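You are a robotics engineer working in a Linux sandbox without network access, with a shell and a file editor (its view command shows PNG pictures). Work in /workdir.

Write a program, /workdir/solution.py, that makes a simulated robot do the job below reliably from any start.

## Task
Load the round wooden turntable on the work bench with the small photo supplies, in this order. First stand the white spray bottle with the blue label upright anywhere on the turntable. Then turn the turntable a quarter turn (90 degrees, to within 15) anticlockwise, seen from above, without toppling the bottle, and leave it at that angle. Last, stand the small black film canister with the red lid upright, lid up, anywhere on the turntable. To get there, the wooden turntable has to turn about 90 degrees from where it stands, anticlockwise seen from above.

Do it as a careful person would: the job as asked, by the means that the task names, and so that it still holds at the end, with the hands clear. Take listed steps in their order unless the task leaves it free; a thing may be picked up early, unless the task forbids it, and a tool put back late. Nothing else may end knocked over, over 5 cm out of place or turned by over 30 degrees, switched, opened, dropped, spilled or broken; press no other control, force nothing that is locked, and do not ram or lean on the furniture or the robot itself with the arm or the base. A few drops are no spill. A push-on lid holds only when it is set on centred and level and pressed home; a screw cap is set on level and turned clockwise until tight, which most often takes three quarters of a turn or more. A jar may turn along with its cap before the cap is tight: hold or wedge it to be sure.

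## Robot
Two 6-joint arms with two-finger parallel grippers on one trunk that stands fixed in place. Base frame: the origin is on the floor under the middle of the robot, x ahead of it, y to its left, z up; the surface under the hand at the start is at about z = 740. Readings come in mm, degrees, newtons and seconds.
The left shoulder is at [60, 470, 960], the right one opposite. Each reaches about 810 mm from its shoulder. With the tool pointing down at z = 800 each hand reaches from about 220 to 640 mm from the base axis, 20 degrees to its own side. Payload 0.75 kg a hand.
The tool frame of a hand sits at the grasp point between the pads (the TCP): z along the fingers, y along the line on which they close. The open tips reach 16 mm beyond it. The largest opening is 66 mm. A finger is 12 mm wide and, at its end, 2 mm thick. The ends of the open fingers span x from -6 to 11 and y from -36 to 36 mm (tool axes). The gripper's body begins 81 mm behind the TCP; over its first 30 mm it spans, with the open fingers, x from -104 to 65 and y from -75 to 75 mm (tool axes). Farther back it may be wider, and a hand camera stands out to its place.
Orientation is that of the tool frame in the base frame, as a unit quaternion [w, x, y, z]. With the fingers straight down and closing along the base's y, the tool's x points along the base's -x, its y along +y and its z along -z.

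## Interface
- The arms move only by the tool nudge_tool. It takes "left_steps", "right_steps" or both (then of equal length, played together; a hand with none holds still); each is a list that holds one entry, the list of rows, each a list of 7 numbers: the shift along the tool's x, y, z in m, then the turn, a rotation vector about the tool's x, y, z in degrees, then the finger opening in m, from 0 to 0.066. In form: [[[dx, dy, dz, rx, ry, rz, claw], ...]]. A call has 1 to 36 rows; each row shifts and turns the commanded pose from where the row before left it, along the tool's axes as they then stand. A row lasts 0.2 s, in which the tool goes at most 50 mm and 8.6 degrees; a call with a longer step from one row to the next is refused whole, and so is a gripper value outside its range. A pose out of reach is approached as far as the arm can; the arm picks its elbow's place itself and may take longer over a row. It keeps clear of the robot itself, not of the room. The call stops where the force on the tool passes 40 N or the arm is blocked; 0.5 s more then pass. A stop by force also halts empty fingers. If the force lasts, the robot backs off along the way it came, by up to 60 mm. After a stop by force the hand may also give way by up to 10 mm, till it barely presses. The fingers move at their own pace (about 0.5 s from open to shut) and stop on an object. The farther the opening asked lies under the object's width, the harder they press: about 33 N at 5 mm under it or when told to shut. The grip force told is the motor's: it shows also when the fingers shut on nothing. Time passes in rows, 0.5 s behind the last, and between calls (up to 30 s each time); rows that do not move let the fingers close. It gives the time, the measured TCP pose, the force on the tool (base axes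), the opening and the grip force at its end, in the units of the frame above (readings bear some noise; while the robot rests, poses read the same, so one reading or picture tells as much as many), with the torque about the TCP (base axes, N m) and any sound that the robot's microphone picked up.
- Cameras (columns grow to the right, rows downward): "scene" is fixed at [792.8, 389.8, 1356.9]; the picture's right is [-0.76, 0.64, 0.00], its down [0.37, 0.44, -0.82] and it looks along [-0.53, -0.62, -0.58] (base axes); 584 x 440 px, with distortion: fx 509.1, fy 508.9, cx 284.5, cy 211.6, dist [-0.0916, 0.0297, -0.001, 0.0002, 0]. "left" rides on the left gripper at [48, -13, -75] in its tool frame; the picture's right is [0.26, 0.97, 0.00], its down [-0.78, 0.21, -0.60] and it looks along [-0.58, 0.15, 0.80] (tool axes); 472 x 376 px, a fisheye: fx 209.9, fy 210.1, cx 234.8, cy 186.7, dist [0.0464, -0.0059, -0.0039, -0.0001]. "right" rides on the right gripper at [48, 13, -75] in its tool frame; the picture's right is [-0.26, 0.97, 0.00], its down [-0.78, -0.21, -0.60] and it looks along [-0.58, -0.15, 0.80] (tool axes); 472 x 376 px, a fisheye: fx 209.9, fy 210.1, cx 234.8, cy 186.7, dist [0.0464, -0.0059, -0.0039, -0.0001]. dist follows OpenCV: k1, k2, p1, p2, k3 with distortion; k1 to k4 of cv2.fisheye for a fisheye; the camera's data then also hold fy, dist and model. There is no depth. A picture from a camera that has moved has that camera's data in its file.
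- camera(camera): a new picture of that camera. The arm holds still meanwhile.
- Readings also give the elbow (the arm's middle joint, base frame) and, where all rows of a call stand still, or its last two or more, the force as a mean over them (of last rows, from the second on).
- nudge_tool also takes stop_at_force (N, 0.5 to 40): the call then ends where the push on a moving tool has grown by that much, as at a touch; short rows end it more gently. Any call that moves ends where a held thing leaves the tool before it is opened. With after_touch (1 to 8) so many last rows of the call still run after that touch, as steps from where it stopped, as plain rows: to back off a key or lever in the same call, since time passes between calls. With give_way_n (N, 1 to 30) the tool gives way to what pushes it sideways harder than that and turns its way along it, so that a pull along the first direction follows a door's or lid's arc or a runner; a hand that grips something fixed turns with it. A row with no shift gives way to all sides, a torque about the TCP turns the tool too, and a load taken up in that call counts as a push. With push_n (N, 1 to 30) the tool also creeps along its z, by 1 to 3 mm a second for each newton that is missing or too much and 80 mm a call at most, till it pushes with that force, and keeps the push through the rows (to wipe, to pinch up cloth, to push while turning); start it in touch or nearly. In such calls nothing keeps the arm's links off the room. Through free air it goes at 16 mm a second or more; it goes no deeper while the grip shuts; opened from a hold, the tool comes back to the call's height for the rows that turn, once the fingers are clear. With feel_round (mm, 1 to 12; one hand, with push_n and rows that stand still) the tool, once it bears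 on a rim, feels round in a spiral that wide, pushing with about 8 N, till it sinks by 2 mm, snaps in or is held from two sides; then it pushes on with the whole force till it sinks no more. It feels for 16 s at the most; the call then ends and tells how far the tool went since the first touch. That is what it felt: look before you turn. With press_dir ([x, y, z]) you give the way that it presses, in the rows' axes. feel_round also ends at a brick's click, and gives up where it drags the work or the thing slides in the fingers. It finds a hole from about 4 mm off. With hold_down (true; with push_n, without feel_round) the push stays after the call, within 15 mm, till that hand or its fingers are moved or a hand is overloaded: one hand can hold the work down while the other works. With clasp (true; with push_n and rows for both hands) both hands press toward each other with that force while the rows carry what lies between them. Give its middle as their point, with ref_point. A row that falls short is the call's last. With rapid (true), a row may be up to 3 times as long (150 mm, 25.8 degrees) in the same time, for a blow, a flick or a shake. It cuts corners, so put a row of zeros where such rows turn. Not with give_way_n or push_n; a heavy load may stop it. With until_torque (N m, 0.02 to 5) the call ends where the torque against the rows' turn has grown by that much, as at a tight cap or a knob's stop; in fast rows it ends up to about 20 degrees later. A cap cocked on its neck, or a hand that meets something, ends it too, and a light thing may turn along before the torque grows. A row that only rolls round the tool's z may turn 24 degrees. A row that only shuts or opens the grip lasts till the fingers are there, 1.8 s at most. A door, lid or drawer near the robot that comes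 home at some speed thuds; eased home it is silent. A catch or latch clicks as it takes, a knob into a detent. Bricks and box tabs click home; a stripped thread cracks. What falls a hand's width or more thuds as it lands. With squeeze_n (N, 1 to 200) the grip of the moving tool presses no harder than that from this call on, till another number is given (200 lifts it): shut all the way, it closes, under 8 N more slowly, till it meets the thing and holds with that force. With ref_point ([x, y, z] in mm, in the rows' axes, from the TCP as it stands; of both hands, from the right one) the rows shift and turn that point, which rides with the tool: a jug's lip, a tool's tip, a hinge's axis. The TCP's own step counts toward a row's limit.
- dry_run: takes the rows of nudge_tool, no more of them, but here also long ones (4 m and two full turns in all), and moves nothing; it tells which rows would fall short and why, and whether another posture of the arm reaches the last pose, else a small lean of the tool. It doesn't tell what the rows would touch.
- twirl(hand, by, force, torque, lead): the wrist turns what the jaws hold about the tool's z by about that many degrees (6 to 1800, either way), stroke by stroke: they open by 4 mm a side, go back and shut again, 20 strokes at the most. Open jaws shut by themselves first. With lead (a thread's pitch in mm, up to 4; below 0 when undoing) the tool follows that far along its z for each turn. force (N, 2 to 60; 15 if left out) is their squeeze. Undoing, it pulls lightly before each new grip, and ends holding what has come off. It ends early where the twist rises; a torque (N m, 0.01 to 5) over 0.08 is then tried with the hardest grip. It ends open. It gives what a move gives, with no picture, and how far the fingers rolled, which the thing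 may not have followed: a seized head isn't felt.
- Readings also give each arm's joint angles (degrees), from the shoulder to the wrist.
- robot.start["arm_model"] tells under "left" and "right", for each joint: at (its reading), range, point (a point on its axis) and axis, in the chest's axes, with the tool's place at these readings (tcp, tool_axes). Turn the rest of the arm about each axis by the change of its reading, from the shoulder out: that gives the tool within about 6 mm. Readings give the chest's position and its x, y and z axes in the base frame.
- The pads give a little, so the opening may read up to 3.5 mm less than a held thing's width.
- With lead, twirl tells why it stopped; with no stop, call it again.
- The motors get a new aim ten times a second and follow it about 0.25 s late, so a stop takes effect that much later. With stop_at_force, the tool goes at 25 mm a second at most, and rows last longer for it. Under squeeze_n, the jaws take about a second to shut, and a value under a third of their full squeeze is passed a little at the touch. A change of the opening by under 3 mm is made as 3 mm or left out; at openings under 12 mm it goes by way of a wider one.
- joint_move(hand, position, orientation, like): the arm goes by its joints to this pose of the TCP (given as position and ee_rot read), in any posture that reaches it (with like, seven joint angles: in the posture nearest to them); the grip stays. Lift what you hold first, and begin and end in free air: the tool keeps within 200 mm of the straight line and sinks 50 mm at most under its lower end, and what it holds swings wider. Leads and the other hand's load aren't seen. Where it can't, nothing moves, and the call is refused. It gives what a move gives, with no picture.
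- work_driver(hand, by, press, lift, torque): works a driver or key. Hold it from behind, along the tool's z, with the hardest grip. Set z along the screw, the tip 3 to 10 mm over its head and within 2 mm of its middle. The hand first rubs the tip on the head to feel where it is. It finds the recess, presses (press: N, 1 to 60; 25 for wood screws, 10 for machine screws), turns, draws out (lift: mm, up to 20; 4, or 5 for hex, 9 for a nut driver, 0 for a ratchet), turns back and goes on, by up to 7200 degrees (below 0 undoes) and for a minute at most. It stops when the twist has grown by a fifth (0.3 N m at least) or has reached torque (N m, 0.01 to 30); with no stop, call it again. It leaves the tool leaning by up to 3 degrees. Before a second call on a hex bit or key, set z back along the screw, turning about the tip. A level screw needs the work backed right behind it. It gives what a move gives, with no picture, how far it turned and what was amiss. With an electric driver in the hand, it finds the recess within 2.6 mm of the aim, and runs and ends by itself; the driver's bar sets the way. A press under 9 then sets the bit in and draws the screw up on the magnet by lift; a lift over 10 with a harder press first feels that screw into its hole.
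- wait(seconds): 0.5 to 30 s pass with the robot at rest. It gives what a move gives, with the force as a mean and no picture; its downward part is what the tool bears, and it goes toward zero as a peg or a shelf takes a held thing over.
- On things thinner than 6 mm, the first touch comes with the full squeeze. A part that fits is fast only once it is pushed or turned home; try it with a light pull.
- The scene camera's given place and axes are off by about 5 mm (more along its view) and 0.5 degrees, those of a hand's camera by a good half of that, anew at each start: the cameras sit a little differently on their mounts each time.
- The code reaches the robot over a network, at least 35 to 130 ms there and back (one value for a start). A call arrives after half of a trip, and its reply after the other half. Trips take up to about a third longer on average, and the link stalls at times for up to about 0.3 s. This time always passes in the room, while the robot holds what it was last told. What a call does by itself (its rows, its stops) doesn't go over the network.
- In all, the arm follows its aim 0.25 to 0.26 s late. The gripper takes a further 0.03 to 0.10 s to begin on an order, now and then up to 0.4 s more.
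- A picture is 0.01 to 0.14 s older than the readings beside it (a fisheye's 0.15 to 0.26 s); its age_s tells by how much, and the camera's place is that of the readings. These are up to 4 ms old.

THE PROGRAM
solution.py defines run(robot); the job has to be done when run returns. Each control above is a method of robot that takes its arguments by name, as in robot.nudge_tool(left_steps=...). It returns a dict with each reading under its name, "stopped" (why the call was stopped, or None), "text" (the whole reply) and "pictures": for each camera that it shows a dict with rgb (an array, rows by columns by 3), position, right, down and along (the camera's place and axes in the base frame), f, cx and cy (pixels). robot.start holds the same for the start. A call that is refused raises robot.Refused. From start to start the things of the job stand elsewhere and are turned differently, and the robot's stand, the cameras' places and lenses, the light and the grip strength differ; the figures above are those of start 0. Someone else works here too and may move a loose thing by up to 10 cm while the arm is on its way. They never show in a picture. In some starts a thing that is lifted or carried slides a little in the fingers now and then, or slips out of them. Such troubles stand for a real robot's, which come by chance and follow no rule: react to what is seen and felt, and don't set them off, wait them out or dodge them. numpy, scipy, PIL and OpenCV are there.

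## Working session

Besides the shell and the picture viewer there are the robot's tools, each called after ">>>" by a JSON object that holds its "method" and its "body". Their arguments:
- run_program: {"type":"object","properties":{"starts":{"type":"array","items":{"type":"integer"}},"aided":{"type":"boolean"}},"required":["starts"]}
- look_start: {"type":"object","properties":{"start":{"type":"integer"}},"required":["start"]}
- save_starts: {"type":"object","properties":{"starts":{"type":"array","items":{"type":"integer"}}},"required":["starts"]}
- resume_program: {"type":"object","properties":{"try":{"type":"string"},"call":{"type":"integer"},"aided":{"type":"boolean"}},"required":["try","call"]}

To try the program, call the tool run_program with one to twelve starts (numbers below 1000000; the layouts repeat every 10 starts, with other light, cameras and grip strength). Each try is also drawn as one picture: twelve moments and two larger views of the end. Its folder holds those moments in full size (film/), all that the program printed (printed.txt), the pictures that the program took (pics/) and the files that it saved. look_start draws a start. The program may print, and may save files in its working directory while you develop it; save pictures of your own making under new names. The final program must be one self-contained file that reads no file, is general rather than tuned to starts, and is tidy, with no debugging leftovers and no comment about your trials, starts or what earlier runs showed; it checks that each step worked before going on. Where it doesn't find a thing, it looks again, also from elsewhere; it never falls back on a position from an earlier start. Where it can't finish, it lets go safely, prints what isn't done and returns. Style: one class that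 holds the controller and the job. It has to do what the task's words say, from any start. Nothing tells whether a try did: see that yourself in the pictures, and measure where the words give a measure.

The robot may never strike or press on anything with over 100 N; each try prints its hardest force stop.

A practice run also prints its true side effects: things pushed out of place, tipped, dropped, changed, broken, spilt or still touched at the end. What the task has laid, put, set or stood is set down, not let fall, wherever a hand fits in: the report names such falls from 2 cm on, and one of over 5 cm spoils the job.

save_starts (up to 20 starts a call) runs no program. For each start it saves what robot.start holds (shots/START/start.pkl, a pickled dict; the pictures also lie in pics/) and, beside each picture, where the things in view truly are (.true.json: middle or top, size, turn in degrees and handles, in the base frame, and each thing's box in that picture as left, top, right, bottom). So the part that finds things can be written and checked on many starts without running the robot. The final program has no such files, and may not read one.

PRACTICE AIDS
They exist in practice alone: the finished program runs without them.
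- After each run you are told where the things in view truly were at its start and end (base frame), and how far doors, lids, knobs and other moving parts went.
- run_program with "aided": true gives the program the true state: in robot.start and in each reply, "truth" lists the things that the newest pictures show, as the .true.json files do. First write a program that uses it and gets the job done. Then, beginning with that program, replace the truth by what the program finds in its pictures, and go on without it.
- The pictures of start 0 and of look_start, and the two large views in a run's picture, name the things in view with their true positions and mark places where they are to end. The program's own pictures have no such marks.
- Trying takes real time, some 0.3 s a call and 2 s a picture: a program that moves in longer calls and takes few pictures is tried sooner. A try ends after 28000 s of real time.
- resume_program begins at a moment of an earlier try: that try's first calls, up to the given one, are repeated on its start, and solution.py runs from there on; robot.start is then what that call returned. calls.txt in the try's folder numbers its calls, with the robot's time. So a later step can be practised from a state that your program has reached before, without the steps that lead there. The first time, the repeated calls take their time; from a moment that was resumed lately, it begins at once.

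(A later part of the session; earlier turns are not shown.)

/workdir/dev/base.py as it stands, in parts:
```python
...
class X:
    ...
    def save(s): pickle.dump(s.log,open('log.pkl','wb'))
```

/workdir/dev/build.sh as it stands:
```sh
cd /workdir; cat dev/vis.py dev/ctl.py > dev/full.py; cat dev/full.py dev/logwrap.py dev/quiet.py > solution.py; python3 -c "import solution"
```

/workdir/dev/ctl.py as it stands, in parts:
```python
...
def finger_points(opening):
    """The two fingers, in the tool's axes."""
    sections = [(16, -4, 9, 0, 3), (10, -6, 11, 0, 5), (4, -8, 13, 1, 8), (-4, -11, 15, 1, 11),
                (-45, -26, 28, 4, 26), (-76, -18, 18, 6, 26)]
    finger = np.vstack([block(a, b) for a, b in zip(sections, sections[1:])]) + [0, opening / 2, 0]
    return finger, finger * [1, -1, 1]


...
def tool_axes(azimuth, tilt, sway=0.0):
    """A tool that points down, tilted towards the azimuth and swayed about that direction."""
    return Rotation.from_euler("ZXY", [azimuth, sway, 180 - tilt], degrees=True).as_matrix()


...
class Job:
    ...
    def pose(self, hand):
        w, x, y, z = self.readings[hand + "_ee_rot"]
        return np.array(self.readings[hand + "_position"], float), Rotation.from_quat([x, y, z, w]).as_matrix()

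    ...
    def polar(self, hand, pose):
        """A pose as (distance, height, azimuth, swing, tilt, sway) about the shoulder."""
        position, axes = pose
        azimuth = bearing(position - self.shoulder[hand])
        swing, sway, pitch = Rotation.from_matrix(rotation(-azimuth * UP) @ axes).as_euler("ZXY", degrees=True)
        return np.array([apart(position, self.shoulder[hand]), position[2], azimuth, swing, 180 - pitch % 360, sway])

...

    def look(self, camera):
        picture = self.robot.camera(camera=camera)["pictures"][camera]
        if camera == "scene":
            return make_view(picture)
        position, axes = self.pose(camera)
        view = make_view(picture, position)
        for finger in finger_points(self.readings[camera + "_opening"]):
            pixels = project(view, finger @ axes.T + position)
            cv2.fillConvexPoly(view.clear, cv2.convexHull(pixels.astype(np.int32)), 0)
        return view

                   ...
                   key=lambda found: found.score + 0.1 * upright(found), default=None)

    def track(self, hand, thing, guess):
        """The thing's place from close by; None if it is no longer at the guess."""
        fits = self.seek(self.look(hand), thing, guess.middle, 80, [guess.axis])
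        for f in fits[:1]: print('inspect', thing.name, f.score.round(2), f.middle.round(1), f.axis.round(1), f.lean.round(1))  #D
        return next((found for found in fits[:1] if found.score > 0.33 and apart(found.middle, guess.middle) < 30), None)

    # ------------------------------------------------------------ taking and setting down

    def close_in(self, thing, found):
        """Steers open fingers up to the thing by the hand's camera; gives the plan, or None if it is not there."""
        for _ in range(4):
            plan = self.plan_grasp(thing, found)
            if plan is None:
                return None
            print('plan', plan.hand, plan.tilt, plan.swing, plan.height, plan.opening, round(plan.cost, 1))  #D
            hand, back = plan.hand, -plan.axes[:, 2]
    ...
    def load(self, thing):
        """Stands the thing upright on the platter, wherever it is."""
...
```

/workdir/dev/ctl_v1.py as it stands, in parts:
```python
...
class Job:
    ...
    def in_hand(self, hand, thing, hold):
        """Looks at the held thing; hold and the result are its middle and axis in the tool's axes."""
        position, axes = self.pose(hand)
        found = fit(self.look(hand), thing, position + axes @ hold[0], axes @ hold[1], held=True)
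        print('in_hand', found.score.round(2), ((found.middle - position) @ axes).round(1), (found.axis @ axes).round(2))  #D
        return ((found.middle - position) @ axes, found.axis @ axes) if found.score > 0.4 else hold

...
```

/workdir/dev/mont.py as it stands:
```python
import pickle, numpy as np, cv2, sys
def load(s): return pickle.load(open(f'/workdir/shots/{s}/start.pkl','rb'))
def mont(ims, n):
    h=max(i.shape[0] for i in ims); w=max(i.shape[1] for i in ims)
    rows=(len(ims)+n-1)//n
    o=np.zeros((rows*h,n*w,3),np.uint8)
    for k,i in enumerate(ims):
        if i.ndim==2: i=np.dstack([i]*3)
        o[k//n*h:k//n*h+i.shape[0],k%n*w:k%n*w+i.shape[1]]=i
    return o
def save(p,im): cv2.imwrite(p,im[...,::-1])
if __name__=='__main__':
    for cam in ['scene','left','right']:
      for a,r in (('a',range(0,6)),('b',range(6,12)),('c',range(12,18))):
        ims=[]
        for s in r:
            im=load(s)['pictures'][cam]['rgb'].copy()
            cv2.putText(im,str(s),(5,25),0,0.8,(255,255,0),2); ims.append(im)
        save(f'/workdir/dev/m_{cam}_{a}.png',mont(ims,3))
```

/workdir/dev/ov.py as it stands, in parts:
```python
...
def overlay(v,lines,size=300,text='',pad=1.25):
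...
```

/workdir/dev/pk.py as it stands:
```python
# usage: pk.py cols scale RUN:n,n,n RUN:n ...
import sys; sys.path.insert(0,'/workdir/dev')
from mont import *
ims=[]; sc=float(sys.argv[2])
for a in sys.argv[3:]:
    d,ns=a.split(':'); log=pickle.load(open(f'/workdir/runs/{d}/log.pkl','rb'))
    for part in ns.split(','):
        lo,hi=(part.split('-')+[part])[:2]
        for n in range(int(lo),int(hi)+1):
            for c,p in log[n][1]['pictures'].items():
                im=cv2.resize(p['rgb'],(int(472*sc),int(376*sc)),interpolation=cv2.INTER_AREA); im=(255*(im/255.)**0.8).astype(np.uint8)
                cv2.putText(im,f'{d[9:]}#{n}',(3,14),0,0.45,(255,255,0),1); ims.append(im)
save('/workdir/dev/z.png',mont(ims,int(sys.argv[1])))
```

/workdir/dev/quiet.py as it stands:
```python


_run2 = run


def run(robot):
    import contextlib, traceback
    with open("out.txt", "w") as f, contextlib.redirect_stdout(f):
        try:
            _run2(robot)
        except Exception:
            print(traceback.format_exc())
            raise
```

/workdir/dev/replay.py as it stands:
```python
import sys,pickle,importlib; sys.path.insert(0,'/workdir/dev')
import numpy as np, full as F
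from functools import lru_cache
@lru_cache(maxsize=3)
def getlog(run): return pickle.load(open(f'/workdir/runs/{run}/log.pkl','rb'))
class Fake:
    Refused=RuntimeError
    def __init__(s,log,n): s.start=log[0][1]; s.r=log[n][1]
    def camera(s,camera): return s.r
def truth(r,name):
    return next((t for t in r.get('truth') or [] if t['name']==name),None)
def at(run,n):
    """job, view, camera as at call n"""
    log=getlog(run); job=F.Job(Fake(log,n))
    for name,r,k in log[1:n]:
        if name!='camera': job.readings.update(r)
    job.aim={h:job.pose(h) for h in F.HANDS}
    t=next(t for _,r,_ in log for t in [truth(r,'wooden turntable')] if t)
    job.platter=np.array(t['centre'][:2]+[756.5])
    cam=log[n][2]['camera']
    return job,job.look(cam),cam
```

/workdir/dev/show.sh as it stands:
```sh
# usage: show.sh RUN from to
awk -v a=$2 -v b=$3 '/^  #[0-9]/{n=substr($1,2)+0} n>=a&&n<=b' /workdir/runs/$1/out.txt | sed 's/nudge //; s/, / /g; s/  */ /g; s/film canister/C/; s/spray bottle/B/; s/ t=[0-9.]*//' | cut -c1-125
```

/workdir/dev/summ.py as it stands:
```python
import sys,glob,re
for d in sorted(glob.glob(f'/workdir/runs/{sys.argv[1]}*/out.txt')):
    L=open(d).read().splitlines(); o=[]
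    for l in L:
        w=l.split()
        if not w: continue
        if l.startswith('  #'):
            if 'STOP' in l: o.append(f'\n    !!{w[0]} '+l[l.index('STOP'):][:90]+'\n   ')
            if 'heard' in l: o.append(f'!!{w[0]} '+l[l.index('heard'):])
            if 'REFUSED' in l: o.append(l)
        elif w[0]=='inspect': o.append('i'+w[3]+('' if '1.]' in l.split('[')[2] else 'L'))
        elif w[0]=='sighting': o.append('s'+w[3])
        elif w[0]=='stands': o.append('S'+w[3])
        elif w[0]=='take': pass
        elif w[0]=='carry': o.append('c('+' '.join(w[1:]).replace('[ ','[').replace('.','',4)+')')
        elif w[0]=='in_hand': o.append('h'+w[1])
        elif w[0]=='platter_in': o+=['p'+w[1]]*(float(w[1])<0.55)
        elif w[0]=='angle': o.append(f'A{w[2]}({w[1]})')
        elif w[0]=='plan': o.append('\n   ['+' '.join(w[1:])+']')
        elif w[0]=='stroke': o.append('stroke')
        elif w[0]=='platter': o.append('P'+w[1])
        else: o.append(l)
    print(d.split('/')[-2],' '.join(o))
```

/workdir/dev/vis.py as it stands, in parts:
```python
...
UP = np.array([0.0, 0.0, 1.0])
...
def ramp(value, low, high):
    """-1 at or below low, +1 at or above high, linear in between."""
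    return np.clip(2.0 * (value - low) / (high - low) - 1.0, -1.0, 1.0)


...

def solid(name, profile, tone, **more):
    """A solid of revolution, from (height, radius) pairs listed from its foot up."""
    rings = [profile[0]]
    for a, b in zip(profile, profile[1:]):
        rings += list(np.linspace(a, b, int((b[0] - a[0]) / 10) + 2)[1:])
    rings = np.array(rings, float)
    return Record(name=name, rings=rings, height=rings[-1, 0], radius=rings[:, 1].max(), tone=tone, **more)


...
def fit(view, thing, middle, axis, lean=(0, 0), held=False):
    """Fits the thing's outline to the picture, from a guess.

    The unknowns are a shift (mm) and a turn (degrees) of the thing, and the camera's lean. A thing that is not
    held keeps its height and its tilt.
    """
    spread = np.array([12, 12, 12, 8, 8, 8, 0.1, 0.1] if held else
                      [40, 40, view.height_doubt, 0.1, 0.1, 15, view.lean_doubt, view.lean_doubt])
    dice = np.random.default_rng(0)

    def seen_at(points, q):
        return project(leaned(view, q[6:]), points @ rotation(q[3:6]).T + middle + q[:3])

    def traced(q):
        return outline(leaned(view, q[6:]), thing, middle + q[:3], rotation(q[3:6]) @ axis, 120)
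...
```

```bash
cd /workdir; python3 dev/summ.py 010 | tr -s ' ' | cut -c1-330
```

```text
010_start10 s0.72 
 [right 40 0 74 66.0 1.4] i0.8 i0.78 i0.66 c([-15 -26 85] -300 24 1.1) i0.85 stroke A91.0(0.75) S0.83 s0.89 
 [right -25 0 34 66.0 7.6] i0.76 i0.82 i0.93 c([-25 -102 45] -900 24 4.0) i0.62 A91.5(0.75) S0.82 S0.29 S0.3 S0.66 Done.
010_start11 s0.72 
 [right 40 0 74 66.0 1.8] i0.68 i0.6 
 [right 40 0 74 66.0 1.9] i0.57 i0.62 i0.51 c([-12 -28 94] -300 24 8.1) i0.85 stroke A92.0(0.68) S0.74 s0.83 
 [right 10 0 40 66.0 2.9] i0.8 i0.73 i0.67 c([-110 -22 60] -00 24 0.8) i0.63 A91.5(0.64) S0.73 S0.7 Done.
010_start12 s0.72 
 [left 30 0 74 66.0 0.3] i0.81 i0.8 i0.72 c([8 -29 91] -00 24 0.0) i0.81 stroke A92.0(0.66) S0.62 s0.85 
 [right 45 20 34 66.0 6.3] i0.9 i0.88 i0.9 c([-30 -104 51] -00 24 4.2) i0.83 A92.0(0.67) S0.61 S0.74 Done.
010_start13 s0.72 
 [left 35 -30 74 66.0 4.5] i0.76 i0.74 i0.56 c([-31 0 89] -00 24 2.7) i0.48 i0.86L S0.54 stroke A97.0(0.8) stroke A90.0(0.81) S0.34 S0.37 S0.51 s0.73 
 [right 45 -10 52 50.0 19.6] i0.74 i0.72 i0.71 c([50 -94 66] 300 24 4.4) i0.84 A90.5(0.77) S0.38 S0.36 S0.5 S0.67 Done.
010_start14 s0.74 
 [left 30 0 74 66.0 0.1] i0.85 i0.77 i0.59 c([3 -30 86] -00 24 0.0) i0.78 stroke A92.5(0.71) S0.69 s0.79 
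 [right 30 0 34 66.0 0.0] i0.92 i0.91 i0.91 i0.91 s0.8 
 [right 30 0 34 66.0 0.0] i0.92 i0.91 i0.91 c([-63 -71 47] -00 24 0.0) i0.79 A92.5(0.61) S0.7 S0.75 Done.
010_start15 s0.48 s0.39 s0.73 
 [left 20 0 82 66.0 1.5] i0.7 i0.65 i0.55 c([6 -29 104] -00 24 0.0) i0.73 stroke A95.5(0.65) stroke A89.0(0.62) S0.51 s0.79 
 [right 30 0 34 66.0 0.4] i0.9 i0.89 i0.91 c([-60 -73 54] -00 24 0.0) i0.76 A89.0(0.61) S0.51 S0.7 Done.
010_start16 s0.59 
 [right 40 0 74 66.0 1.5] i0.78 i0.76 i0.37 c([-15 -26 90] -300 24 3.3) i0.88 stroke A92.0(0.74) S0.82 s0.78 
 [right 30 -30 34 66.0 2.4] i0.82 i0.87 i0.86 c([-86 -41 50] -300 24 0.8) i0.81 A92.0(0.69) S0.81 S0.71 Done.
010_start17 s0.69 
 [left 30 -30 74 66.0 1.6] i0.78 i0.76 i0.66 c([6 -29 86] -00 24 0.0) i0.78 stroke A91.5(0.71) S0.56 s0.71 
 [right 30 50 34 66.0 3.0] i0.68 i0.78 i0.71 c([-59 -75 46] -00 24 0.0) i0.8 A91.5(0.68) S0.56 S0.72 Done.
010_start18 s0.69 
 [left 30 0 74 66.0 0.1] i0.84 i0.83 i0.67 c([3 -30 87] -00 24 0.0) 
 !!#37 STOP short row 1 (row 1: the arm can't take that pose from this posture; short by 0.0 mm a
 i0.79 stroke A92.5(0.64) S0.46 S0.46 S0.83 s0.8 
 [right 30 0 34 66.0 0.0] i0.93 i0.89 i0.89 c([-62 -72 48] -00 24 0.0) i0.78 A92.5(0.55) S0.54 S0.73 Done.
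010_start19 s0.64 
 [right 45 -10 74 66.0 2.3] i0.81 i0.72 i0.64 c([-1 -30 85] 300 24 2.4) 
 !!#18 STOP stopped in row 3 (right hand): the held thing left the tool; the commanded pose is no
 i0.83 s0.63 
 [right 40 0 74 66.0 0.7] i0.82 i0.78 i0.65 c([-1 -30 85] -00 24 1.3) i0.29 i0.57L S0.29 S0.29 S0.49 S0.34 S0.33 s0.71 s0.49 s0.56 s0.55 s0.72 s0.51 s0.6 s0.59 s0.72 s0.72 s0.69 s0.54 
 [left 45 0 74 66.0 1.9] i0.46 i0.39L s0.37 s0.36 s0.57 s0.53 s0.36 s0.36 s0.53 s0.53 
 [left 35 30 74 66.0 4.0] i0.3 i0.52L 
 [left 45 0 74 66.0 1.6] i0.42 i0.53L 
 [left 60 0 74 66.0 4.0] i0.43 i0.52L 
 [left 80 0 74 66.0 5.3] i0.44 i0.5L s0.48 s0.41 s0.48 s0.48 s0.46 s0.41 Not done: stand the spray bottle on the turntable; turn the turntable a quarter turn; stand the film canister on the turntable; check that all of it still holds
```

```bash
cd /workdir && sh dev/show.sh 010_start13 15 32; echo; sh dev/show.sh 010_start19 16 22; sh dev/show.sh 010_start19 36 56
```

```text
 #15 cam left B[346 307 801]/0 T-0.0 C[684 -147 765]/0
 #16 l n=1 [340.8 296.0 809.6] F[-6 1 8] op 37.8/33 j[99 24 -136]
carry [-31. 0. 89.] -0.0 24 2.7
 #17 cam left B[348 306 801]/0 T-0.0 C[684 -147 765]/0
 #18 l n=8 [336.5 298.6 872.1] F[0 0 -12] op 24.0/33 j[59 27 -93]
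 #19 cam left B[344 295 805]/3 T-0.0 C[684 -147 765]/0
 #20 l n=22 [518.4 -20.7 881.6] F[-18 20 -1] op 23.8/33 j[0 42 0]
 #21 cam left B[494 11 828]/46 T1.6 C[684 -147 765]/0
 #22 l n=1 [518.2 -21.2 881.6] F[-10 12 2] op 65.6/0 j[0 42 0]
 #23 l n=3 [517.6 -20.8 884.3] F[-12 13 -3] op 65.6/0 j[0 44 0]
 #24 l n=10 [465.2 32.3 990.8] F[15 -17 0] op 65.6/0 j[0 48 0]
 #25 cam left B[500 9 793]/90 T1.6 C[684 -147 765]/0
inspect B 0.48 [463.4 27.3 837. ] [ 0. -0. 1.] [-4.1 4.8]
inspect B 0.86 [524.2 -3.5 796.9] [ 0.7 -0.7 0. ] [-0.8 -1.1]
 #26 l n=16 [332.6 396.5 1028.4] F[11 -5 3] op 65.6/0 j[1 63 -1]
 #27 cam scene B[500 9 793]/90 T1.6 C[684 -147 765]/0
platter_in 0.76 [548. -12. 756.] [0. 0.]
stands B 0.54 [507. -5. 844.]
 #28 r n=13 [467.7 -97.8 1002.3] F[-15 -13 -6] op 65.9/0 j[0 59 0]
 #29 cam right B[500 9 793]/90 T1.6 C[684 -147 765]/0
platter_in 0.84 [549. -22. 758.] [-1.6 -0.7]
stroke namespace(hand='left' by=98.10000000000001 end=np.float64(179.7942295053027) radius=138 tilt=20 swing=0 cost=np.float6
 #30 r n=13 [332.1 -395.8 1028.9] F[11 4 5] op 65.9/0 j[1 63 -1]
 #31 l n=14 [529.9 142.5 1003.1] F[-17 13 -6] op 0.0/23 j[0 70 0]
 #32 l n=10 [568.0 114.0 818.2] F[-19 14 3] op 0.0/23 j[0 51 0]

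 #16 cam right B[384 160 801]/0 T-0.0 C[703 -165 765]/0
 #17 r n=7 [372.6 158.5 841.3] F[0 -2 -11] op 38.7/32 j[-17 34 23]
 #18 r n=3 [372.5 159.1 874.4] F[-1 -4 0] op 23.7/33 j[-15 38 21] STOP stopped in row 3 (right hand): the held thing left the
 #19 cam right B[379 149 802]/2 T-0.0 C[703 -165 765]/0
 #20 cam right B[379 149 802]/2 T-0.0 C[703 -165 765]/0
 #21 r n=1 [372.9 159.0 874.5] F[0 0 0] op 65.9/0 j[-15 38 22]
 #22 r n=3 [372.1 156.9 874.8] F[-6 -13 -6] op 65.9/0 j[-15 39 21]
 #36 r n=1 [371.0 153.2 817.8] F[-3 -6 4] op 38.7/33 j[0 29 0]
carry [ -1. -30. 85.] -0.0 24 1.3
 #37 cam right B[378 150 801]/0 T-0.0 C[703 -165 765]/0
 #38 r n=8 [367.9 149.5 860.0] F[-2 -4 -8] op 29.1/1 j[0 37 0]
 #39 r n=2 [366.9 147.8 862.8] F[-1 -4 -10] op 23.7/33 j[0 39 0]
 #40 cam right B[370 139 802]/1 T-0.0 C[703 -165 765]/0
 #41 r n=16 [531.6 -49.4 872.7] F[18 16 -6] op 20.5/33 j[0 26 0]
 #42 cam right B[490 -84 828]/46 T56.7 C[703 -165 765]/0
 #43 r n=1 [532.1 -50.1 873.8] F[15 14 -5] op 65.9/0 j[1 26 -1]
 #44 r n=3 [531.2 -51.1 883.8] F[5 4 -8] op 65.9/0 j[1 28 -1]
 #45 r n=10 [468.4 -107.7 1001.5] F[14 13 0] op 65.9/0 j[1 34 -1]
 #46 cam right B[495 -80 793]/90 T56.7 C[703 -165 765]/0
inspect B 0.29 [ 465.3 -101.3 842.7] [-0. 0. 1.] [ 0.3 -1.1]
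inspect B 0.57 [494.7 -70.4 797.7] [0.9 0.5 0. ] [0.2 0.4]
 #47 r n=13 [331.1 -398.0 1028.7] F[11 3 2] op 65.9/0 j[2 63 -2]
 #48 cam scene B[495 -80 793]/90 T56.7 C[703 -165 765]/0
platter_in 0.72 [553. -13. 757.] [ 0. -0.]
stands B 0.29 [499. -57. 844.]
 #49 cam scene B[495 -80 793]/90 T56.7 C[703 -165 765]/0
platter_in 0.72 [553. -13. 757.] [0. 0.]
stands B 0.29 [499. -58. 844.]
 #50 r n=13 [453.4 -98.5 1006.5] F[-14 -14 -6] op 65.9/0 j[1 57 0]
 #51 cam right B[495 -80 793]/90 T56.7 C[703 -165 765]/0
platter_in 0.88 [535. -20. 761.] [-0.6 1.8]
stands B 0.49 [487. -85. 834.]
 #52 r n=4 [538.3 -130.8 1006.6] F[-20 -14 -7] op 65.9/0 j[1 64 0]
 #53 cam right B[495 -80 793]/90 T56.7 C[703 -165 765]/0
platter_in 0.68 [550. -23. 761.] [-0.7 0.2]
stands B 0.34 [ 493. -118. 843.]
 #54 r n=6 [435.4 -14.6 1007.1] F[-15 -18 -6] op 65.9/0 j[0 64 0]
 #55 cam right B[495 -80 793]/90 T56.7 C[703 -165 765]/0
platter_in 0.77 [531. -17. 761.] [-0.5 2.1]
stands B 0.33 [437. -66. 843.]
 #56 cam scene B[495 -80 793]/90 T56.7 C[703 -165 765]/0
platter_in 0.71 [547. -10. 757.] [ 0. -0.]
sighting B 0.71 [488. -80. 793.] [0.9 0.5 0. ]
sighting B 0.49 [458. -98. 793.] [-0.9 -0.5 -0. ]
```

```bash
cd /workdir && python3 dev/pk.py 3 0.75 010_start13:15,17,19 010_start19:35,37,40 && python3 - <<'E'
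import pickle
log=pickle.load(open('/workdir/runs/010_start19/log.pkl','rb'))
for n in (17,18,38): print(n,{k:v for k,v in log[n][1].items() if k not in ('text','truth','pictures') and not k.startswith(('left_','right_','chest'))})
log=pickle.load(open('/workdir/runs/010_start18/log.pkl','rb')); print([v for k,v in log[37][1].items() if 'reach' in k], log[37][2])
E
sh dev/show.sh 010_start18 35 40
```

```text
17 {'stopped': None, 'clock': 23.1, "right joints allow a turn about the tool's z of": [150.0, -200.0]}
18 {'stopped': 'stopped in row 3 (right hand): the held thing left the tool; the commanded pose is now the measured one', 'clock': 24.8, "right joints allow a turn about the tool's z of": [150.0, -190.0], 'stopped in row 3 (right hand)': 'the held thing left the tool; the commanded pose is now the measured one'}
38 {'stopped': None, 'clock': 56.3, "right joints allow a turn about the tool's z of": [170.0, -170.0]}
["row 1 (row 1: the arm can't take that pose from this posture; short by 0.0 mm and 3.0 degrees)"] {'left_steps': [[[0.0, 0.0, 0.0, 0.0, 0.0, 0.0, 0.066]]]}
 #35 l n=2 [517.8 26.0 848.7] F[8 -8 11] op 38.9/33 j[-2 38 1]
 #36 cam left B[520 23 834]/1 T7.1 C[633 -200 765]/0
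 #37 l n=1 [517.7 25.8 848.7] F[3 -4 0] op 66.0/0 j[-1 38 1] STOP short row 1 (row 1: the arm can't take that pose from this 
 #38 l n=3 [512.2 32.0 830.7] F[7 -6 -3] op 66.0/0 j[-2 35 1]
 #39 l n=10 [460.3 80.7 946.9] F[12 -13 -3] op 66.0/0 j[-2 42 1]
 #40 cam left B[521 23 834]/0 T7.3 C[633 -200 765]/0
inspect B 0.79 [510.7 30.3 846.1] [ 0. -0. 1.] [1.6 1. ]
```

View /workdir/dev/z.png

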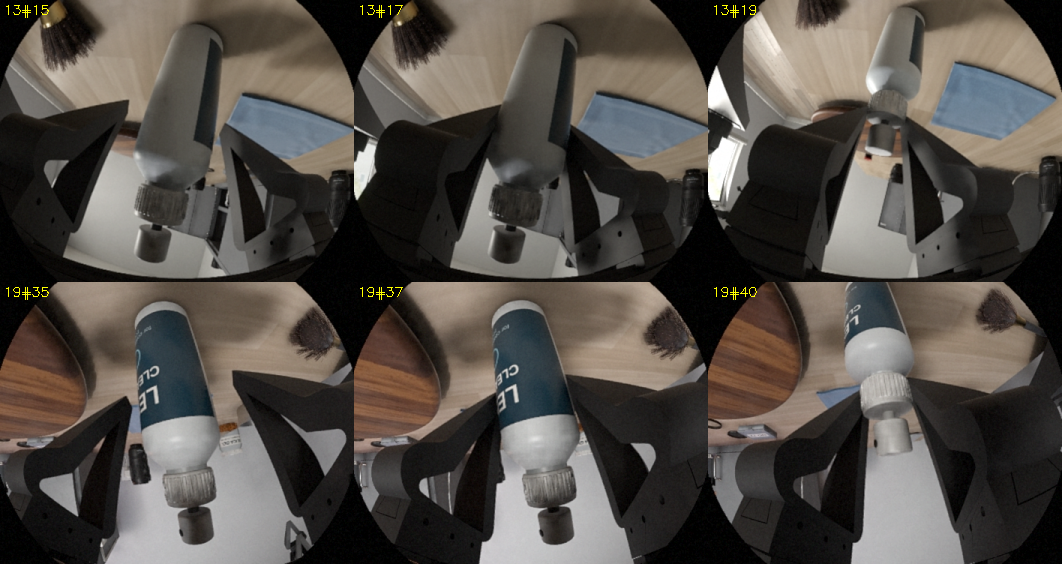

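```bash
cd /workdir && python3 - <<'E'
import pickle,numpy as np
from scipy.spatial.transform import Rotation as R
for run,a,b in (('010_start18',17,38),('010_start17',20,30)):
  log=pickle.load(open(f'/workdir/runs/{run}/log.pkl','rb'))
  h='left'; p=np.array(log[0][1][h+'_position']); w,x,y,z=log[0][1][h+'_ee_rot']; A=R.from_quat([x,y,z,w])
  for n,(name,r,k) in enumerate(log):
    if h+'_steps' in k:
        for row in k[h+'_steps'][0]:
            p=p+A.apply(row[:3])*1000; A=A*R.from_rotvec(row[3:6],degrees=True)
        if a<=n<=b: print(n,p.round().astype(int),(np.array(r[h+'_position'])-p).round(1),r[h+'_position'][2],np.round(r[h+'_ft_force']).astype(int))
    elif a<=n<=b and name=='camera': print(n,[(t['centre'][2],t.get('tilt',t.get('now'))) for t in r['truth'] if t['name'] in('lens cleaner spray','wooden turntable')])
E
```

```text
17 [620 418 819] [-2.7  4.8 -3.6] 815.8 [-10   3   3]
18 [(801.0, 0), (763.0, -0.0)]
19 [620 418 879] [ -7.9   2.9 -27.9] 851.1 [  0   0 -11]
20 [620 418 899] [ -6.9   2.9 -27.9] 871.0 [  0   1 -10]
21 [(856.0, 2), (763.0, -0.0)]
22 [513  26 899] [ -1.    5.7 -14. ] 884.9 [-14  14  -1]
23 [(870.0, 1), (763.0, -0.0)]
24 [513  26 870] [-0.4  4.5 -9.3] 860.7 [ 2 -3  5]
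25 [513  26 865] [-0.4  4.5 -9.2] 856.1 [ 3 -3  4]
26 [513  26 862] [-0.8  4.7 -9.5] 852.8 [ 2 -3  5]
27 [513  26 859] [ -0.8   4.9 -10.1] 849.2 [-3  5  4]
28 [513  26 856] [-0.1  4.  -7.2] 849.1 [1 0 6]
29 [513  26 853] [ 0.3  3.4 -4.5] 848.8 [1 0 8]
30 [513  26 850] [ 1.3  2.6 -1.3] 849.0 [-3  3  9]
31 [513  26 847] [1.8 2.1 1.6] 848.9 [-8  7 10]
32 [513  26 844] [2.7 1.4 4.5] 848.8 [ 0  0 12]
33 [513  26 841] [3.5 0.7 7.4] 848.7 [ 3 -2 13]
34 [513  26 838] [ 4.5  0.2 10.4] 848.7 [ 0  1 14]
35 [513  26 844] [4.6 0.2 4.4] 848.7 [ 8 -8 11]
36 [(834.0, 1), (763.0, 7.1)]
37 [513  26 844] [4.5 0.  4.4] 848.7 [ 3 -4  0]
38 [513  26 856] [ -1.2   6.3 -25.6] 830.7 [ 7 -6 -3]
20 [(857.0, 2), (763.0, -0.0)]
21 [520  71 859] [2.  1.2 3.1] 862.0 [ 3 -2  5]
22 [520  71 853] [1.6 1.9 1.9] 854.8 [ 1 -1  5]
23 [520  71 850] [1.7 1.4 3.8] 853.7 [ 1 -1  5]
24 [520  71 847] [2.4 0.7 6.6] 853.5 [ 0 -1  7]
25 [520  71 844] [3.3 0.1 9.5] 853.4 [0 1 9]
26 [520  71 850] [3.4 0.1 3.5] 853.4 [-2  4  3]
27 [(835.0, 2), (763.0, 1.5)]
28 [520  71 850] [3.4 0.2 3.6] 853.5 [ 3 -4  2]
29 [520  71 862] [ -1.4   3.  -11.1] 850.8 [-8  7 -4]
30 [467 117 983] [  2.4  -0.6 -15.6] 967.5 [ 13 -12  -2]
```

```bash
cd /workdir && cat > dev/cmd.py <<'E'
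# usage: cmd.py RUN HAND from to : commanded (integrated) vs measured
import pickle,sys,numpy as np
from scipy.spatial.transform import Rotation as R
run,h,a,b=sys.argv[1:5]; a=int(a); b=int(b)
log=pickle.load(open(f'/workdir/runs/{run}/log.pkl','rb'))
def P(r):
    w,x,y,z=r[h+'_ee_rot']; return np.array(r[h+'_position']),R.from_quat([x,y,z,w])
p,A=P(log[0][1])
for n,(name,r,k) in enumerate(log):
    if h+'_steps' in k:
        for row in k[h+'_steps'][0]:
            p=p+A.apply(row[:3])*1000; A=A*R.from_rotvec(row[3:6],degrees=True)
        q,B=P(r)
        if a<=n<=b: print(n,p.round().astype(int),(q-p).round().astype(int),(A.inv()*B).as_rotvec(degrees=True).round(1),np.round(r[h+'_ft_force']).astype(int),r[h+'_opening'])
        if r['stopped']: p,A=q,B
E
python3 dev/cmd.py 010_start18 left 1 16;  python3 dev/cmd.py 010_start18 left 34 75
```

```text
4 [ 448  118 1000] [-1  3 -8] [-1.2  1.3  0.3] [-11  12  -4] 66.0
7 [ 532  436 1000] [  1  -1 -15] [-0.8  1.9  0.5] [16 -2  1] 66.0
8 [532 436 944] [0 1 3] [-0.7 -0.1  0.4] [ 1 -2  6] 66.0
10 [572 427 882] [-4  3 -3] [-0.7  0.7  0.4] [-13   2   1] 66.0
12 [595 425 850] [-3  3 -3] [-0.6  0.7  0.5] [-13   1   4] 66.0
14 [620 421 819] [-4  5 -4] [-0.7  0.7  0.4] [-13   2   5] 66.0
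15 [620 418 819] [-3  5 -4] [-0.8  0.5  0.4] [-14   2   4] 66.0
34 [513  26 838] [ 4  0 10] [-0.9 -0.9  0.2] [ 0  1 14] 38.9
35 [513  26 844] [5 0 4] [-0.9 -0.9  0.2] [ 8 -8 11] 38.9
37 [513  26 844] [4 0 4] [-0.7 -1.  -0.1] [ 3 -4  0] 66.0
38 [513  26 856] [ -1   6 -26] [-0.9 -0.6  0. ] [ 7 -6 -3] 66.0
39 [463  75 978] [ -3   6 -31] [-1.  -0.2 -0.1] [ 12 -13  -3] 66.0
41 [464  75 997] [ -6   8 -36] [-1.1  0.5 -0. ] [ 1  0 -8] 66.0
42 [428 130 998] [ -4   3 -28] [-0.9 -0.6  0.2] [ 11 -12  -2] 66.0
44 [554 176 996] [ -8   6 -12] [-0.  -2.  -0.1] [-11   6  -2] 0.0
45 [581 159 811] [ -3   5 -11] [-0.2 -1.4 -0.3] [-14   7   5] 0.0
46 [581 159 808] [ -3   5 -11] [-0.2 -1.4 -0.3] [-13   8   4] 0.0
47 [581 159 805] [ -3   5 -12] [-0.2 -1.4 -0.3] [-15   9   4] 0.0
48 [581 159 802] [ -2   4 -10] [-0.2 -1.7 -0.3] [-11   6   6] 0.0
49 [581 159 799] [-1  4 -7] [-0.1 -1.9 -0.3] [-7  5  6] 0.0
50 [581 159 796] [ 0  3 -4] [-0.2 -2.2 -0.3] [-10   6   8] 0.0
51 [581 159 793] [ 2  3 -1] [-0.2 -2.6 -0.4] [-13   8  10] 0.0
52 [581 159 790] [4 2 1] [-0.2 -3.1 -0.4] [-13   7  10] 0.0
53 [581 159 787] [5 1 5] [-0.3 -3.6 -0.4] [-6  4 12] 0.0
54 [581 159 784] [6 1 8] [-0.2 -3.8 -0.4] [-11   6  15] 0.0
55 [397 116 787] [13 -3  5] [-1.1 -5.4 -0.4] [-1  5 13] 0.0
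57 [398 115 832] [ -3   7 -32] [-0.9 -0.2 -0.2] [ 4 -4 -9] 0.0
58 [371 145 945] [ -4   5 -29] [-1.  -0.8 -0.3] [ 11 -10  -4] 0.0
61 [372 144 999] [ -7   8 -33] [-0.8 -0.1 -0.2] [ 0 -2 -9] 0.0
62 [ 332  398 1031] [ -6   4 -25] [ 0.4 -1.5 -0.4] [11 -5  2] 0.0
64 [430 132 998] [ -9   8 -16] [-0.8 -1.7 -0.3] [-10   9  -2] 65.8
67 [ 332  398 1031] [ -6   5 -25] [ 0.3 -1.9 -0.4] [11 -5  2] 65.8
```

```bash
cd /workdir && sed -n 34,39p runs/010_start18/calls.txt | cut -c1-110; cat > solution.py <<'E'
import numpy as np
from scipy.spatial.transform import Rotation as R
def run(robot):
    r = robot.wait(seconds=0.5) if "left_ee_rot" not in robot.start else robot.start
    w,x,y,z=r["left_ee_rot"]; up=R.from_quat([x,y,z,w]).inv().apply([0,0,0.001])
    for n,d in ((5,0.2),(3,4)):
        r=robot.nudge_tool(left_steps=[[list(up*d)+[0,0,0,0.066]]*n])
        print(r["left_position"],r["left_opening"],[v for k,v in r.items() if "reach" in k])
E
```

```text
34 45.6 s nudge_tool
35 46.6 s nudge_tool
36 46.8 s camera
37 48.6 s nudge_tool
38 49.9 s nudge_tool
39 52.5 s nudge_tool
```

>>> {"method": "resume_program", "body": {"try": "010_start18", "call": 35}}

```text
start 18: the program ran to its end; ended at 51 s after 2 calls; force stops 0; side effects: none; picture: runs/011_start18/film.png
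truly, at the start (base frame, mm): lens cleaner spray middle [621.0, 424.0, 801.0], turned 78.0 degrees; turntable platter top [525.0, 50.0, 773.0], turned -90.0 degrees; wooden turntable middle [525.0, 50.0, 763.0], turned to -0.0 degrees (shut 0.0, open 360.0); film canister middle [633.0, -200.0, 765.0], turned -90.0 degrees; film canister lid middle [633.0, -200.0, 791.0], turned -90.0 degrees; wide-angle lens front cap middle [682.0, -332.0, 841.0], turned -70.0 degrees; dust brush middle [500.0, 500.0, 756.0], turned -90.0 degrees; wide-angle lens focus ring middle [682.0, -332.0, 804.0], turned to 0.0 degrees (shut 0.0, open 120.0)
truly, at the end (base frame, mm): lens cleaner spray middle [521.0, 23.0, 834.0], turned 38.0 degrees; turntable platter top [525.0, 50.0, 773.0], turned -83.0 degrees; wooden turntable middle [525.0, 50.0, 763.0], turned to 7.3 degrees (shut 0.0, open 360.0); film canister middle [633.0, -200.0, 765.0], turned -90.0 degrees; lens cleaner pump head middle [521.0, 23.0, 908.0], slid to -0.0 (shut 0.0, open 5.0); film canister lid middle [633.0, -200.0, 791.0], turned -90.0 degrees; clear uv filter middle [745.0, -155.0, 743.0], turned -80.0 degrees; grey filter case lid middle [849.0, -40.0, 756.0], turned to -0.0 degrees (shut 0.0, open 125.0); grey filter case middle [849.0, -40.0, 747.0], turned -96.0 degrees; lens cloth middle [765.0, 298.0, 743.0], its own corners [[667.0, 377.0, 744.0], [685.0, 200.0, 743.0], [863.0, 218.0, 745.0], [845.0, 396.0, 743.0]], 100% lying open; wide-angle lens front cap middle [682.0, -332.0, 841.0], turned -70.0 degrees; wide-angle lens focus ring middle [682.0, -332.0, 804.0], turned to 0.0 degrees (shut 0.0, open 120.0); wide-angle lens middle [682.0, -332.0, 792.0], turned -70.0 degrees; dark nd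 filter middle [865.0, -145.0, 743.0], turned -110.0 degrees; rear lens cap middle [682.0, -332.0, 747.0], turned -70.0 degrees; ultra-wide lens front cap middle [680.0, -470.0, 799.0], turned -115.0 degrees
truly, parts that move: wooden turntable turns from 0 (shut) to 360 (open) degrees: -0 at the start, -0 to 7.3 on the way, 7.3 at the end; wide-angle lens focus ring turns from 0 (shut) to 120 (open) degrees: 0 at the start, 0 to 0 on the way, 0 at the end; lens cleaner pump head slides from 0 (shut) to 5 (open) mm: -0 at the start, -0 to -0 on the way, -0 at the end; grey filter case lid turns from 0 (shut) to 125 (open) degrees: -0 at the start, -0 to -0 on the way, -0 at the end
[513.9, 29.7, 836.3] 66.0 []
[510.6, 32.7, 834.1] 66.0 []
```

```bash
cd /workdir
cat > dev/slide.py <<'E'
import sys,glob,pickle,numpy as np
for d in sorted(glob.glob(f'/workdir/runs/{sys.argv[1]}*/log.pkl')):
    log=pickle.load(open(d,'rb')); R=dict(log[0][1]); o=[]; last=None
    for n,(name,r,k) in enumerate(log):
        if name=='nudge_tool': R.update(r)
        if name=='camera' and k['camera']!='scene':
            h=k['camera']
            if R[h+'_grip_force']>10 and R[h+'_opening']>15:
                p=np.array(R[h+'_position'])
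                ts=[t for t in r.get('truth',[]) if t['name'] in('lens cleaner spray','film canister') and np.linalg.norm(t['centre']-p)<90]
                for t in ts: o.append(('' if last==t['name'] else f"| {t['name'][0]}#{n} ")+f"{p[2]-t['centre'][2]:.0f}/{t['tilt']}"); last=t['name']
            else: last=None
    print(d.split('/')[-2][4:],*o)
E
python3 dev/slide.py 009; python3 dev/slide.py 010
cat > solution.py <<'E'
import numpy as np
from scipy.spatial.transform import Rotation as R
def run(robot):
    A=R.from_euler("ZXY",[-15,0,160],degrees=True); x,y,z,w=A.as_quat()
    def show(r):
        w,x,y,z=r["left_ee_rot"]; print(r["clock"],r["left_position"],(A.inv()*R.from_quat([x,y,z,w])).as_rotvec(degrees=True).round(1),r["left_opening"],r["stopped"])
    show(robot.start)
    show(robot.joint_move(hand="left",position=[332,398,1030],orientation=[w,x,y,z]))
    up=A.inv().apply([0,0,0.01])
    for d in (0,-1,1): show(robot.nudge_tool(left_steps=[[list(up*d)+[0,0,0,0.0]]*4]))
E
```

```text
start0 | l#15 17/0 17/3 19/1 | f#77 6/0 7/2 | l#81 39/90 | f#81 9/2
start1 | l#14 10/0 10/1 10/2 | f#82 7/1 6/1 7/1
start2 | l#15 13/1 12/3 13/1 | f#62 9/1 9/2 9/2
start3 | l#14 12/0 | l#35 12/0 32/3 29/5 | f#95 21/3 21/4 | l#100 19/0 | f#100 25/4
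start6 | l#34 10/1 9/2 11/2 | l#72 13/0 13/1 13/1 | f#153 39/1 39/2 40/2 | f#178 2/87 1/88 | l#182 30/0 | f#182 11/7
start7 | l#15 10/0 10/1 10/1 | f#89 6/0 8/2 5/4
start8 | l#15 10/0 42/2 42/1 | f#75 8/1 7/2 8/1
start9 | l#14 11/0 10/2 10/0 | f#79 5/0 6/3 | l#84 -2/0 | f#84 6/3
start10 | l#18 14/0 14/2 9/2 9/2 | f#66 10/0 10/2 14/2 13/1
start11 | l#22 7/1 6/1 4/2 7/3 | f#74 8/0 8/2 9/1 9/1
start12 | l#17 11/0 45/2 44/3 43/7 | f#61 10/1 11/3 11/3 11/3
start13 | l#17 9/0 67/3 54/46 | f#81 24/1 23/3 28/3 27/0
start14 | l#16 15/0 15/2 17/2 16/2 | f#81 7/0 7/2 6/1 7/1
start15 | l#19 11/1 11/3 14/2 13/2 | f#89 5/0 5/2 4/2 4/2
start16 | l#17 6/1 6/2 6/2 7/2 | f#66 5/0 4/1 4/1 4/0
start17 | l#16 16/1 16/1 19/2 18/2 | f#62 9/1 9/2 7/2 8/3
start18 | l#18 15/0 15/2 15/1 15/1 | f#78 13/2 13/3 14/2 13/1
start19 | l#16 15/0 72/2 72/2 | l#37 17/0 61/1 45/46
```

>>> {"method": "resume_program", "body": {"try": "010_start18", "call": 62}}

```text
start 18: the program ran to its end; ended at 90 s after 4 calls; force stops 0; side effects: none; picture: runs/012_start18/film.png
truly, at the start (base frame, mm): lens cleaner spray middle [621.0, 424.0, 801.0], turned 78.0 degrees; turntable platter top [525.0, 50.0, 773.0], turned -90.0 degrees; wooden turntable middle [525.0, 50.0, 763.0], turned to -0.0 degrees (shut 0.0, open 360.0); film canister middle [633.0, -200.0, 765.0], turned -90.0 degrees; film canister lid middle [633.0, -200.0, 791.0], turned -90.0 degrees; wide-angle lens front cap middle [682.0, -332.0, 841.0], turned -70.0 degrees; dust brush middle [500.0, 500.0, 756.0], turned -90.0 degrees; wide-angle lens focus ring middle [682.0, -332.0, 804.0], turned to 0.0 degrees (shut 0.0, open 120.0)
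truly, at the end (base frame, mm): lens cleaner spray middle [551.0, 43.0, 834.0], turned 124.0 degrees; turntable platter top [525.0, 50.0, 773.0], turned 3.0 degrees; wooden turntable middle [525.0, 50.0, 763.0], turned to 92.7 degrees (shut 0.0, open 360.0); film canister middle [633.0, -200.0, 765.0], turned -90.0 degrees; dust brush middle [500.0, 500.0, 756.0], turned -90.0 degrees; wide-angle lens front cap middle [682.0, -332.0, 841.0], turned -70.0 degrees; wide-angle lens focus ring middle [682.0, -332.0, 804.0], turned to 0.0 degrees (shut 0.0, open 120.0); ultra-wide lens front cap middle [680.0, -470.0, 799.0], turned -115.0 degrees; wide-angle lens middle [682.0, -332.0, 792.0], turned -70.0 degrees; lens cleaner pump head middle [551.0, 43.0, 908.0], slid to -0.0 (shut 0.0, open 5.0); ultra-wide lens focus ring middle [680.0, -470.0, 787.0], turned to 0.0 degrees (shut 0.0, open 120.0); film canister lid middle [633.0, -200.0, 791.0], turned -90.0 degrees; ultra-wide lens middle [680.0, -470.0, 771.0], turned -115.0 degrees; ultra-wide lens aperture ring middle [680.0, -470.0, 760.0], turned to 0.0 degrees (shut 0.0, open 51.0)
truly, parts that move: wooden turntable turns from 0 (shut) to 360 (open) degrees: -0 at the start, -0 to 93 on the way, 92.7 at the end; wide-angle lens focus ring turns from 0 (shut) to 120 (open) degrees: 0 at the start, 0 to 0 on the way, 0 at the end; lens cleaner pump head slides from 0 (shut) to 5 (open) mm: -0 at the start, -0 to -0 on the way, -0 at the end; grey filter case lid turns from 0 (shut) to 125 (open) degrees: -0 at the start, -0 to -0 on the way, -0 at the end; ultra-wide lens focus ring turns from 0 (shut) to 120 (open) degrees: 0 at the start, 0 to 0 on the way, 0 at the end; ultra-wide lens aperture ring turns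 from 0 (shut) to 51 (open) degrees: 0 at the start, 0 to 0 on the way, 0 at the end
84.8 [325.9, 402.3, 1006.1] [ 0.6 -0.4 -0. ] 0.0 None
85.7 [329.6, 399.2, 1025.0] [0.1 0.5 0. ] 0.0 None
87.1 [329.9, 398.8, 1026.4] [0.1 0.5 0. ] 0.0 None
88.5 [330.6, 398.6, 990.9] [0.1 0.3 0. ] 0.0 None
90.0 [330.6, 398.6, 1019.3] [0.  1.8 0. ] 0.0 None
```

```bash
cd /workdir/dev && python3 - <<'E'
p='/workdir/dev/vis.py'; s=open(p).read()
def rep(a,b):
    global s
    assert s.count(a)==1,(s.count(a),a); s=s.replace(a,b)
rep('''def solid(name''','''def contrast_tone(inner, outer, height):
    """Any change of colour will do: between the fingers, a thing lies partly in their shadow."""
    return ramp(np.abs(inner - outer) @ np.array([1.0, 2.0, 2.0]), -0.1, 0.5)


def solid(name''')
rep('''    The unknowns are a shift (mm) and a turn (degrees) of the thing, and the camera's lean. A thing that is not
    held keeps its height and its tilt.
    """
    spread = np.array([12, 12, 12, 8, 8, 8, 0.1, 0.1] if held else''','''    The unknowns are a shift (mm) and a turn (degrees) of the thing, and the camera's lean. A free thing keeps its
    height and its tilt; a held one, given in the tool's axes, keeps midway between the pads.
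    """
    spread = np.array([12, 2, 12, 0.8, 8, 0.8, 0.1, 0.1] if held else''')
open(p,'w').write(s)
p='/workdir/dev/ctl.py'; s=open(p).read()
rep('''    # ------------------------------------------------------------ taking and setting down
''','''    def in_hand(self, hand, thing, tilt, height):
        """The tilt and the height over its foot at which the thing is seen to be held, given those last known."""
        position, axes = self.pose(hand)
        view = self.look(hand, mask_fingers=False)
        view.eye, view.axes = (view.eye - position) @ axes, view.axes @ axes
        shape = Record(**{**vars(thing), "tone": contrast_tone})
        guesses = [(axis * (thing.height / 2 - height - slid), axis) for slid in np.arange(0, thing.height / 3, 10)
                   for axis in (UP @ tool_axes(0, tilt + turned) for turned in (-12, 0, 12))]
        found = max((fit(view, shape, *guess, held=True) for guess in guesses), key=lambda found: found.score)
        self.dbg = view, found  #D
        if found.score > 0.4:
            tilt, height = np.degrees(np.arctan2(-found.axis[0], -found.axis[2])), thing.height / 2 - found.middle @ found.axis
        print('in_hand', found.score.round(2), round(tilt), round(height))  #D
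        return tilt, height

    # ------------------------------------------------------------ taking and setting down
''')
rep('def look(self, camera):','def look(self, camera, mask_fingers=True):')
rep('for finger in finger_points(self.readings[camera + "_opening"]):','for finger in finger_points(self.readings[camera + "_opening"]) * mask_fingers:')
open(p,'w').write(s)
E
sh build.sh; cat > t9.py <<'E'
from replay import *; from ov import overlay; from mont import *
import glob,io,contextlib,time
from multiprocessing import Pool
def one(run):
    log=getlog(run); R=dict(log[0][1]); o=[]; ims=[]; last=None
    for n,(name,r,k) in enumerate(log):
        if name=='nudge_tool': R.update(r)
        if name=='camera' and k['camera']!='scene':
            h=k['camera']
            if R[h+'_grip_force']>10 and R[h+'_opening']>26:
                p=np.array(R[h+'_position'])
                ts=sorted((t for t in r.get('truth',[]) if t['name'] in('lens cleaner spray','film canister')),key=lambda t:np.linalg.norm((t['centre']-p)[:2]))
                t=ts[0]
                if t['tilt']>30: continue
                th=F.BOTTLE if t['name'][0]=='l' else F.CANISTER
                if th.name[0] not in sys.argv[2]: continue
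                job,v,cam=at(run,n); tilt=job.polar(h,job.pose(h))[4]; true=p[2]-t['foot_top_z'][0]
                if last is not th: h0=true
                with contextlib.redirect_stdout(io.StringIO()): a,b=job.in_hand(h,th,tilt,h0)
                v,f=job.dbg; a=np.degrees(np.arctan2(-f.axis[0],-f.axis[2])); b=th.height/2-f.middle@f.axis
                o.append(('' if last is th else f'| {th.name[0]}#{n} ')+f'{f.score:.2f}({b-true:.0f},{a-tilt:.0f})'); last=th
                ims.append((abs(b-true)+abs(a-tilt),overlay(v,[f.line],280,f'{run[9:]}#{n} {f.score:.2f}',1.15)))
            else: last=None
    return run[9:]+' '+' '.join(o),ims
if __name__=='__main__':
    res=Pool(2).map(one,[d.split('/')[-2] for d in sorted(glob.glob(f'/workdir/runs/{sys.argv[1]}*/log.pkl'))])
    for r in res: print(r[0])
    save('/workdir/dev/z.png',mont([i for e,i in sorted((x for r in res for x in r[1]),key=lambda x:-x[0])[:8]],4))
E
export OMP_NUM_THREADS=1 OPENBLAS_NUM_THREADS=1; time python3 t9.py '0[01][09]' sf
```

```text
0 | s#15 0.63(-4,-1) 0.66(-6,3) 0.64(-4,1) | f#77 0.87(-0,-1) 0.89(-1,1) 0.85(-2,0)
1 | s#14 0.57(0,4) 0.62(-1,1) 0.64(-1,1) | f#82 0.71(-1,0) 0.76(-0,2) 0.76(0,2)
2 | s#15 0.69(-5,2) 0.70(-7,4) 0.66(-4,2) | f#62 0.75(-2,-4) 0.74(-2,-2) 0.72(-2,-6)
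3 | s#14 0.62(-2,-0) | s#35 0.64(-1,0) 0.71(-1,-2) 0.69(2,-3) | f#95 0.54(4,1) 0.81(2,2) 0.86(-0,2)
6 | s#34 0.66(-1,3) 0.68(-2,4) 0.67(-2,4) | s#72 0.66(-1,3) 0.71(-2,3) 0.69(-1,2) | f#153 0.84(1,3) 0.86(1,2) 0.83(0,1) | f#182 0.78(-4,4)
7 | s#15 0.76(-0,-0) 0.76(-1,1) 0.67(-1,0) | f#89 0.75(-1,-4) 0.73(-1,1) 0.74(-0,4)
8 | s#15 0.70(1,2) 0.76(1,3) 0.72(2,3) | f#75 0.75(-3,-3) 0.77(-2,-1) 0.76(-2,-0)
9 | s#14 0.62(0,1) 0.65(0,1) 0.62(-0,0) | f#79 0.70(2,2) 0.72(1,4) 0.76(-0,4)
10 | s#18 0.61(-5,0) 0.60(-7,2) 0.58(-1,-1) 0.59(-1,-1) | f#66 0.86(-1,0) 0.88(-3,1) 0.87(-5,-2) 0.87(-4,-7)
11 | s#22 0.52(5,1) 0.48(9,2) 0.58(6,2) 0.61(3,1) | f#74 0.62(4,4) 0.76(5,2) 0.77(3,-0) 0.76(4,1)
12 | s#17 0.74(1,2) 0.74(1,1) 0.68(2,-1) 0.66(1,7)
13 | s#17 0.61(4,3) | f#81 0.71(2,-2) 0.81(0,0) 0.78(-2,-2) 0.78(-2,-1)
14 | s#16 0.76(-4,-1) 0.76(-5,1) 0.70(-6,-2) 0.71(-6,-0)
15 | s#19 0.66(6,2) 0.65(6,4) 0.73(6,2) 0.69(5,1) | f#89 0.71(2,0) 0.75(1,2) 0.69(3,3) 0.69(3,-2)
16 | s#17 0.67(1,1) 0.66(0,3) 0.72(0,1) 0.74(-1,1) | f#66 0.77(-1,-2) 0.83(2,-0) 0.77(0,0) 0.79(0,0)
17 | s#16 0.60(-3,-0) 0.59(-4,1) 0.69(-6,1) 0.70(-5,0) | f#62 0.77(-2,-4) 0.78(-2,-4) 0.79(1,0) 0.78(-0,-6)
18 | s#18 0.74(-3,1) 0.75(-4,3) 0.70(-3,1) 0.70(-3,1) | f#78 0.71(-5,-3) 0.76(-6,-0) 0.79(-6,1) 0.76(-6,-2)
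19 | s#16 0.68(-3,-0) | s#37 0.73(-4,-1)
real	0m30.748s
user	0m59.125s
sys	0m0.690s
```

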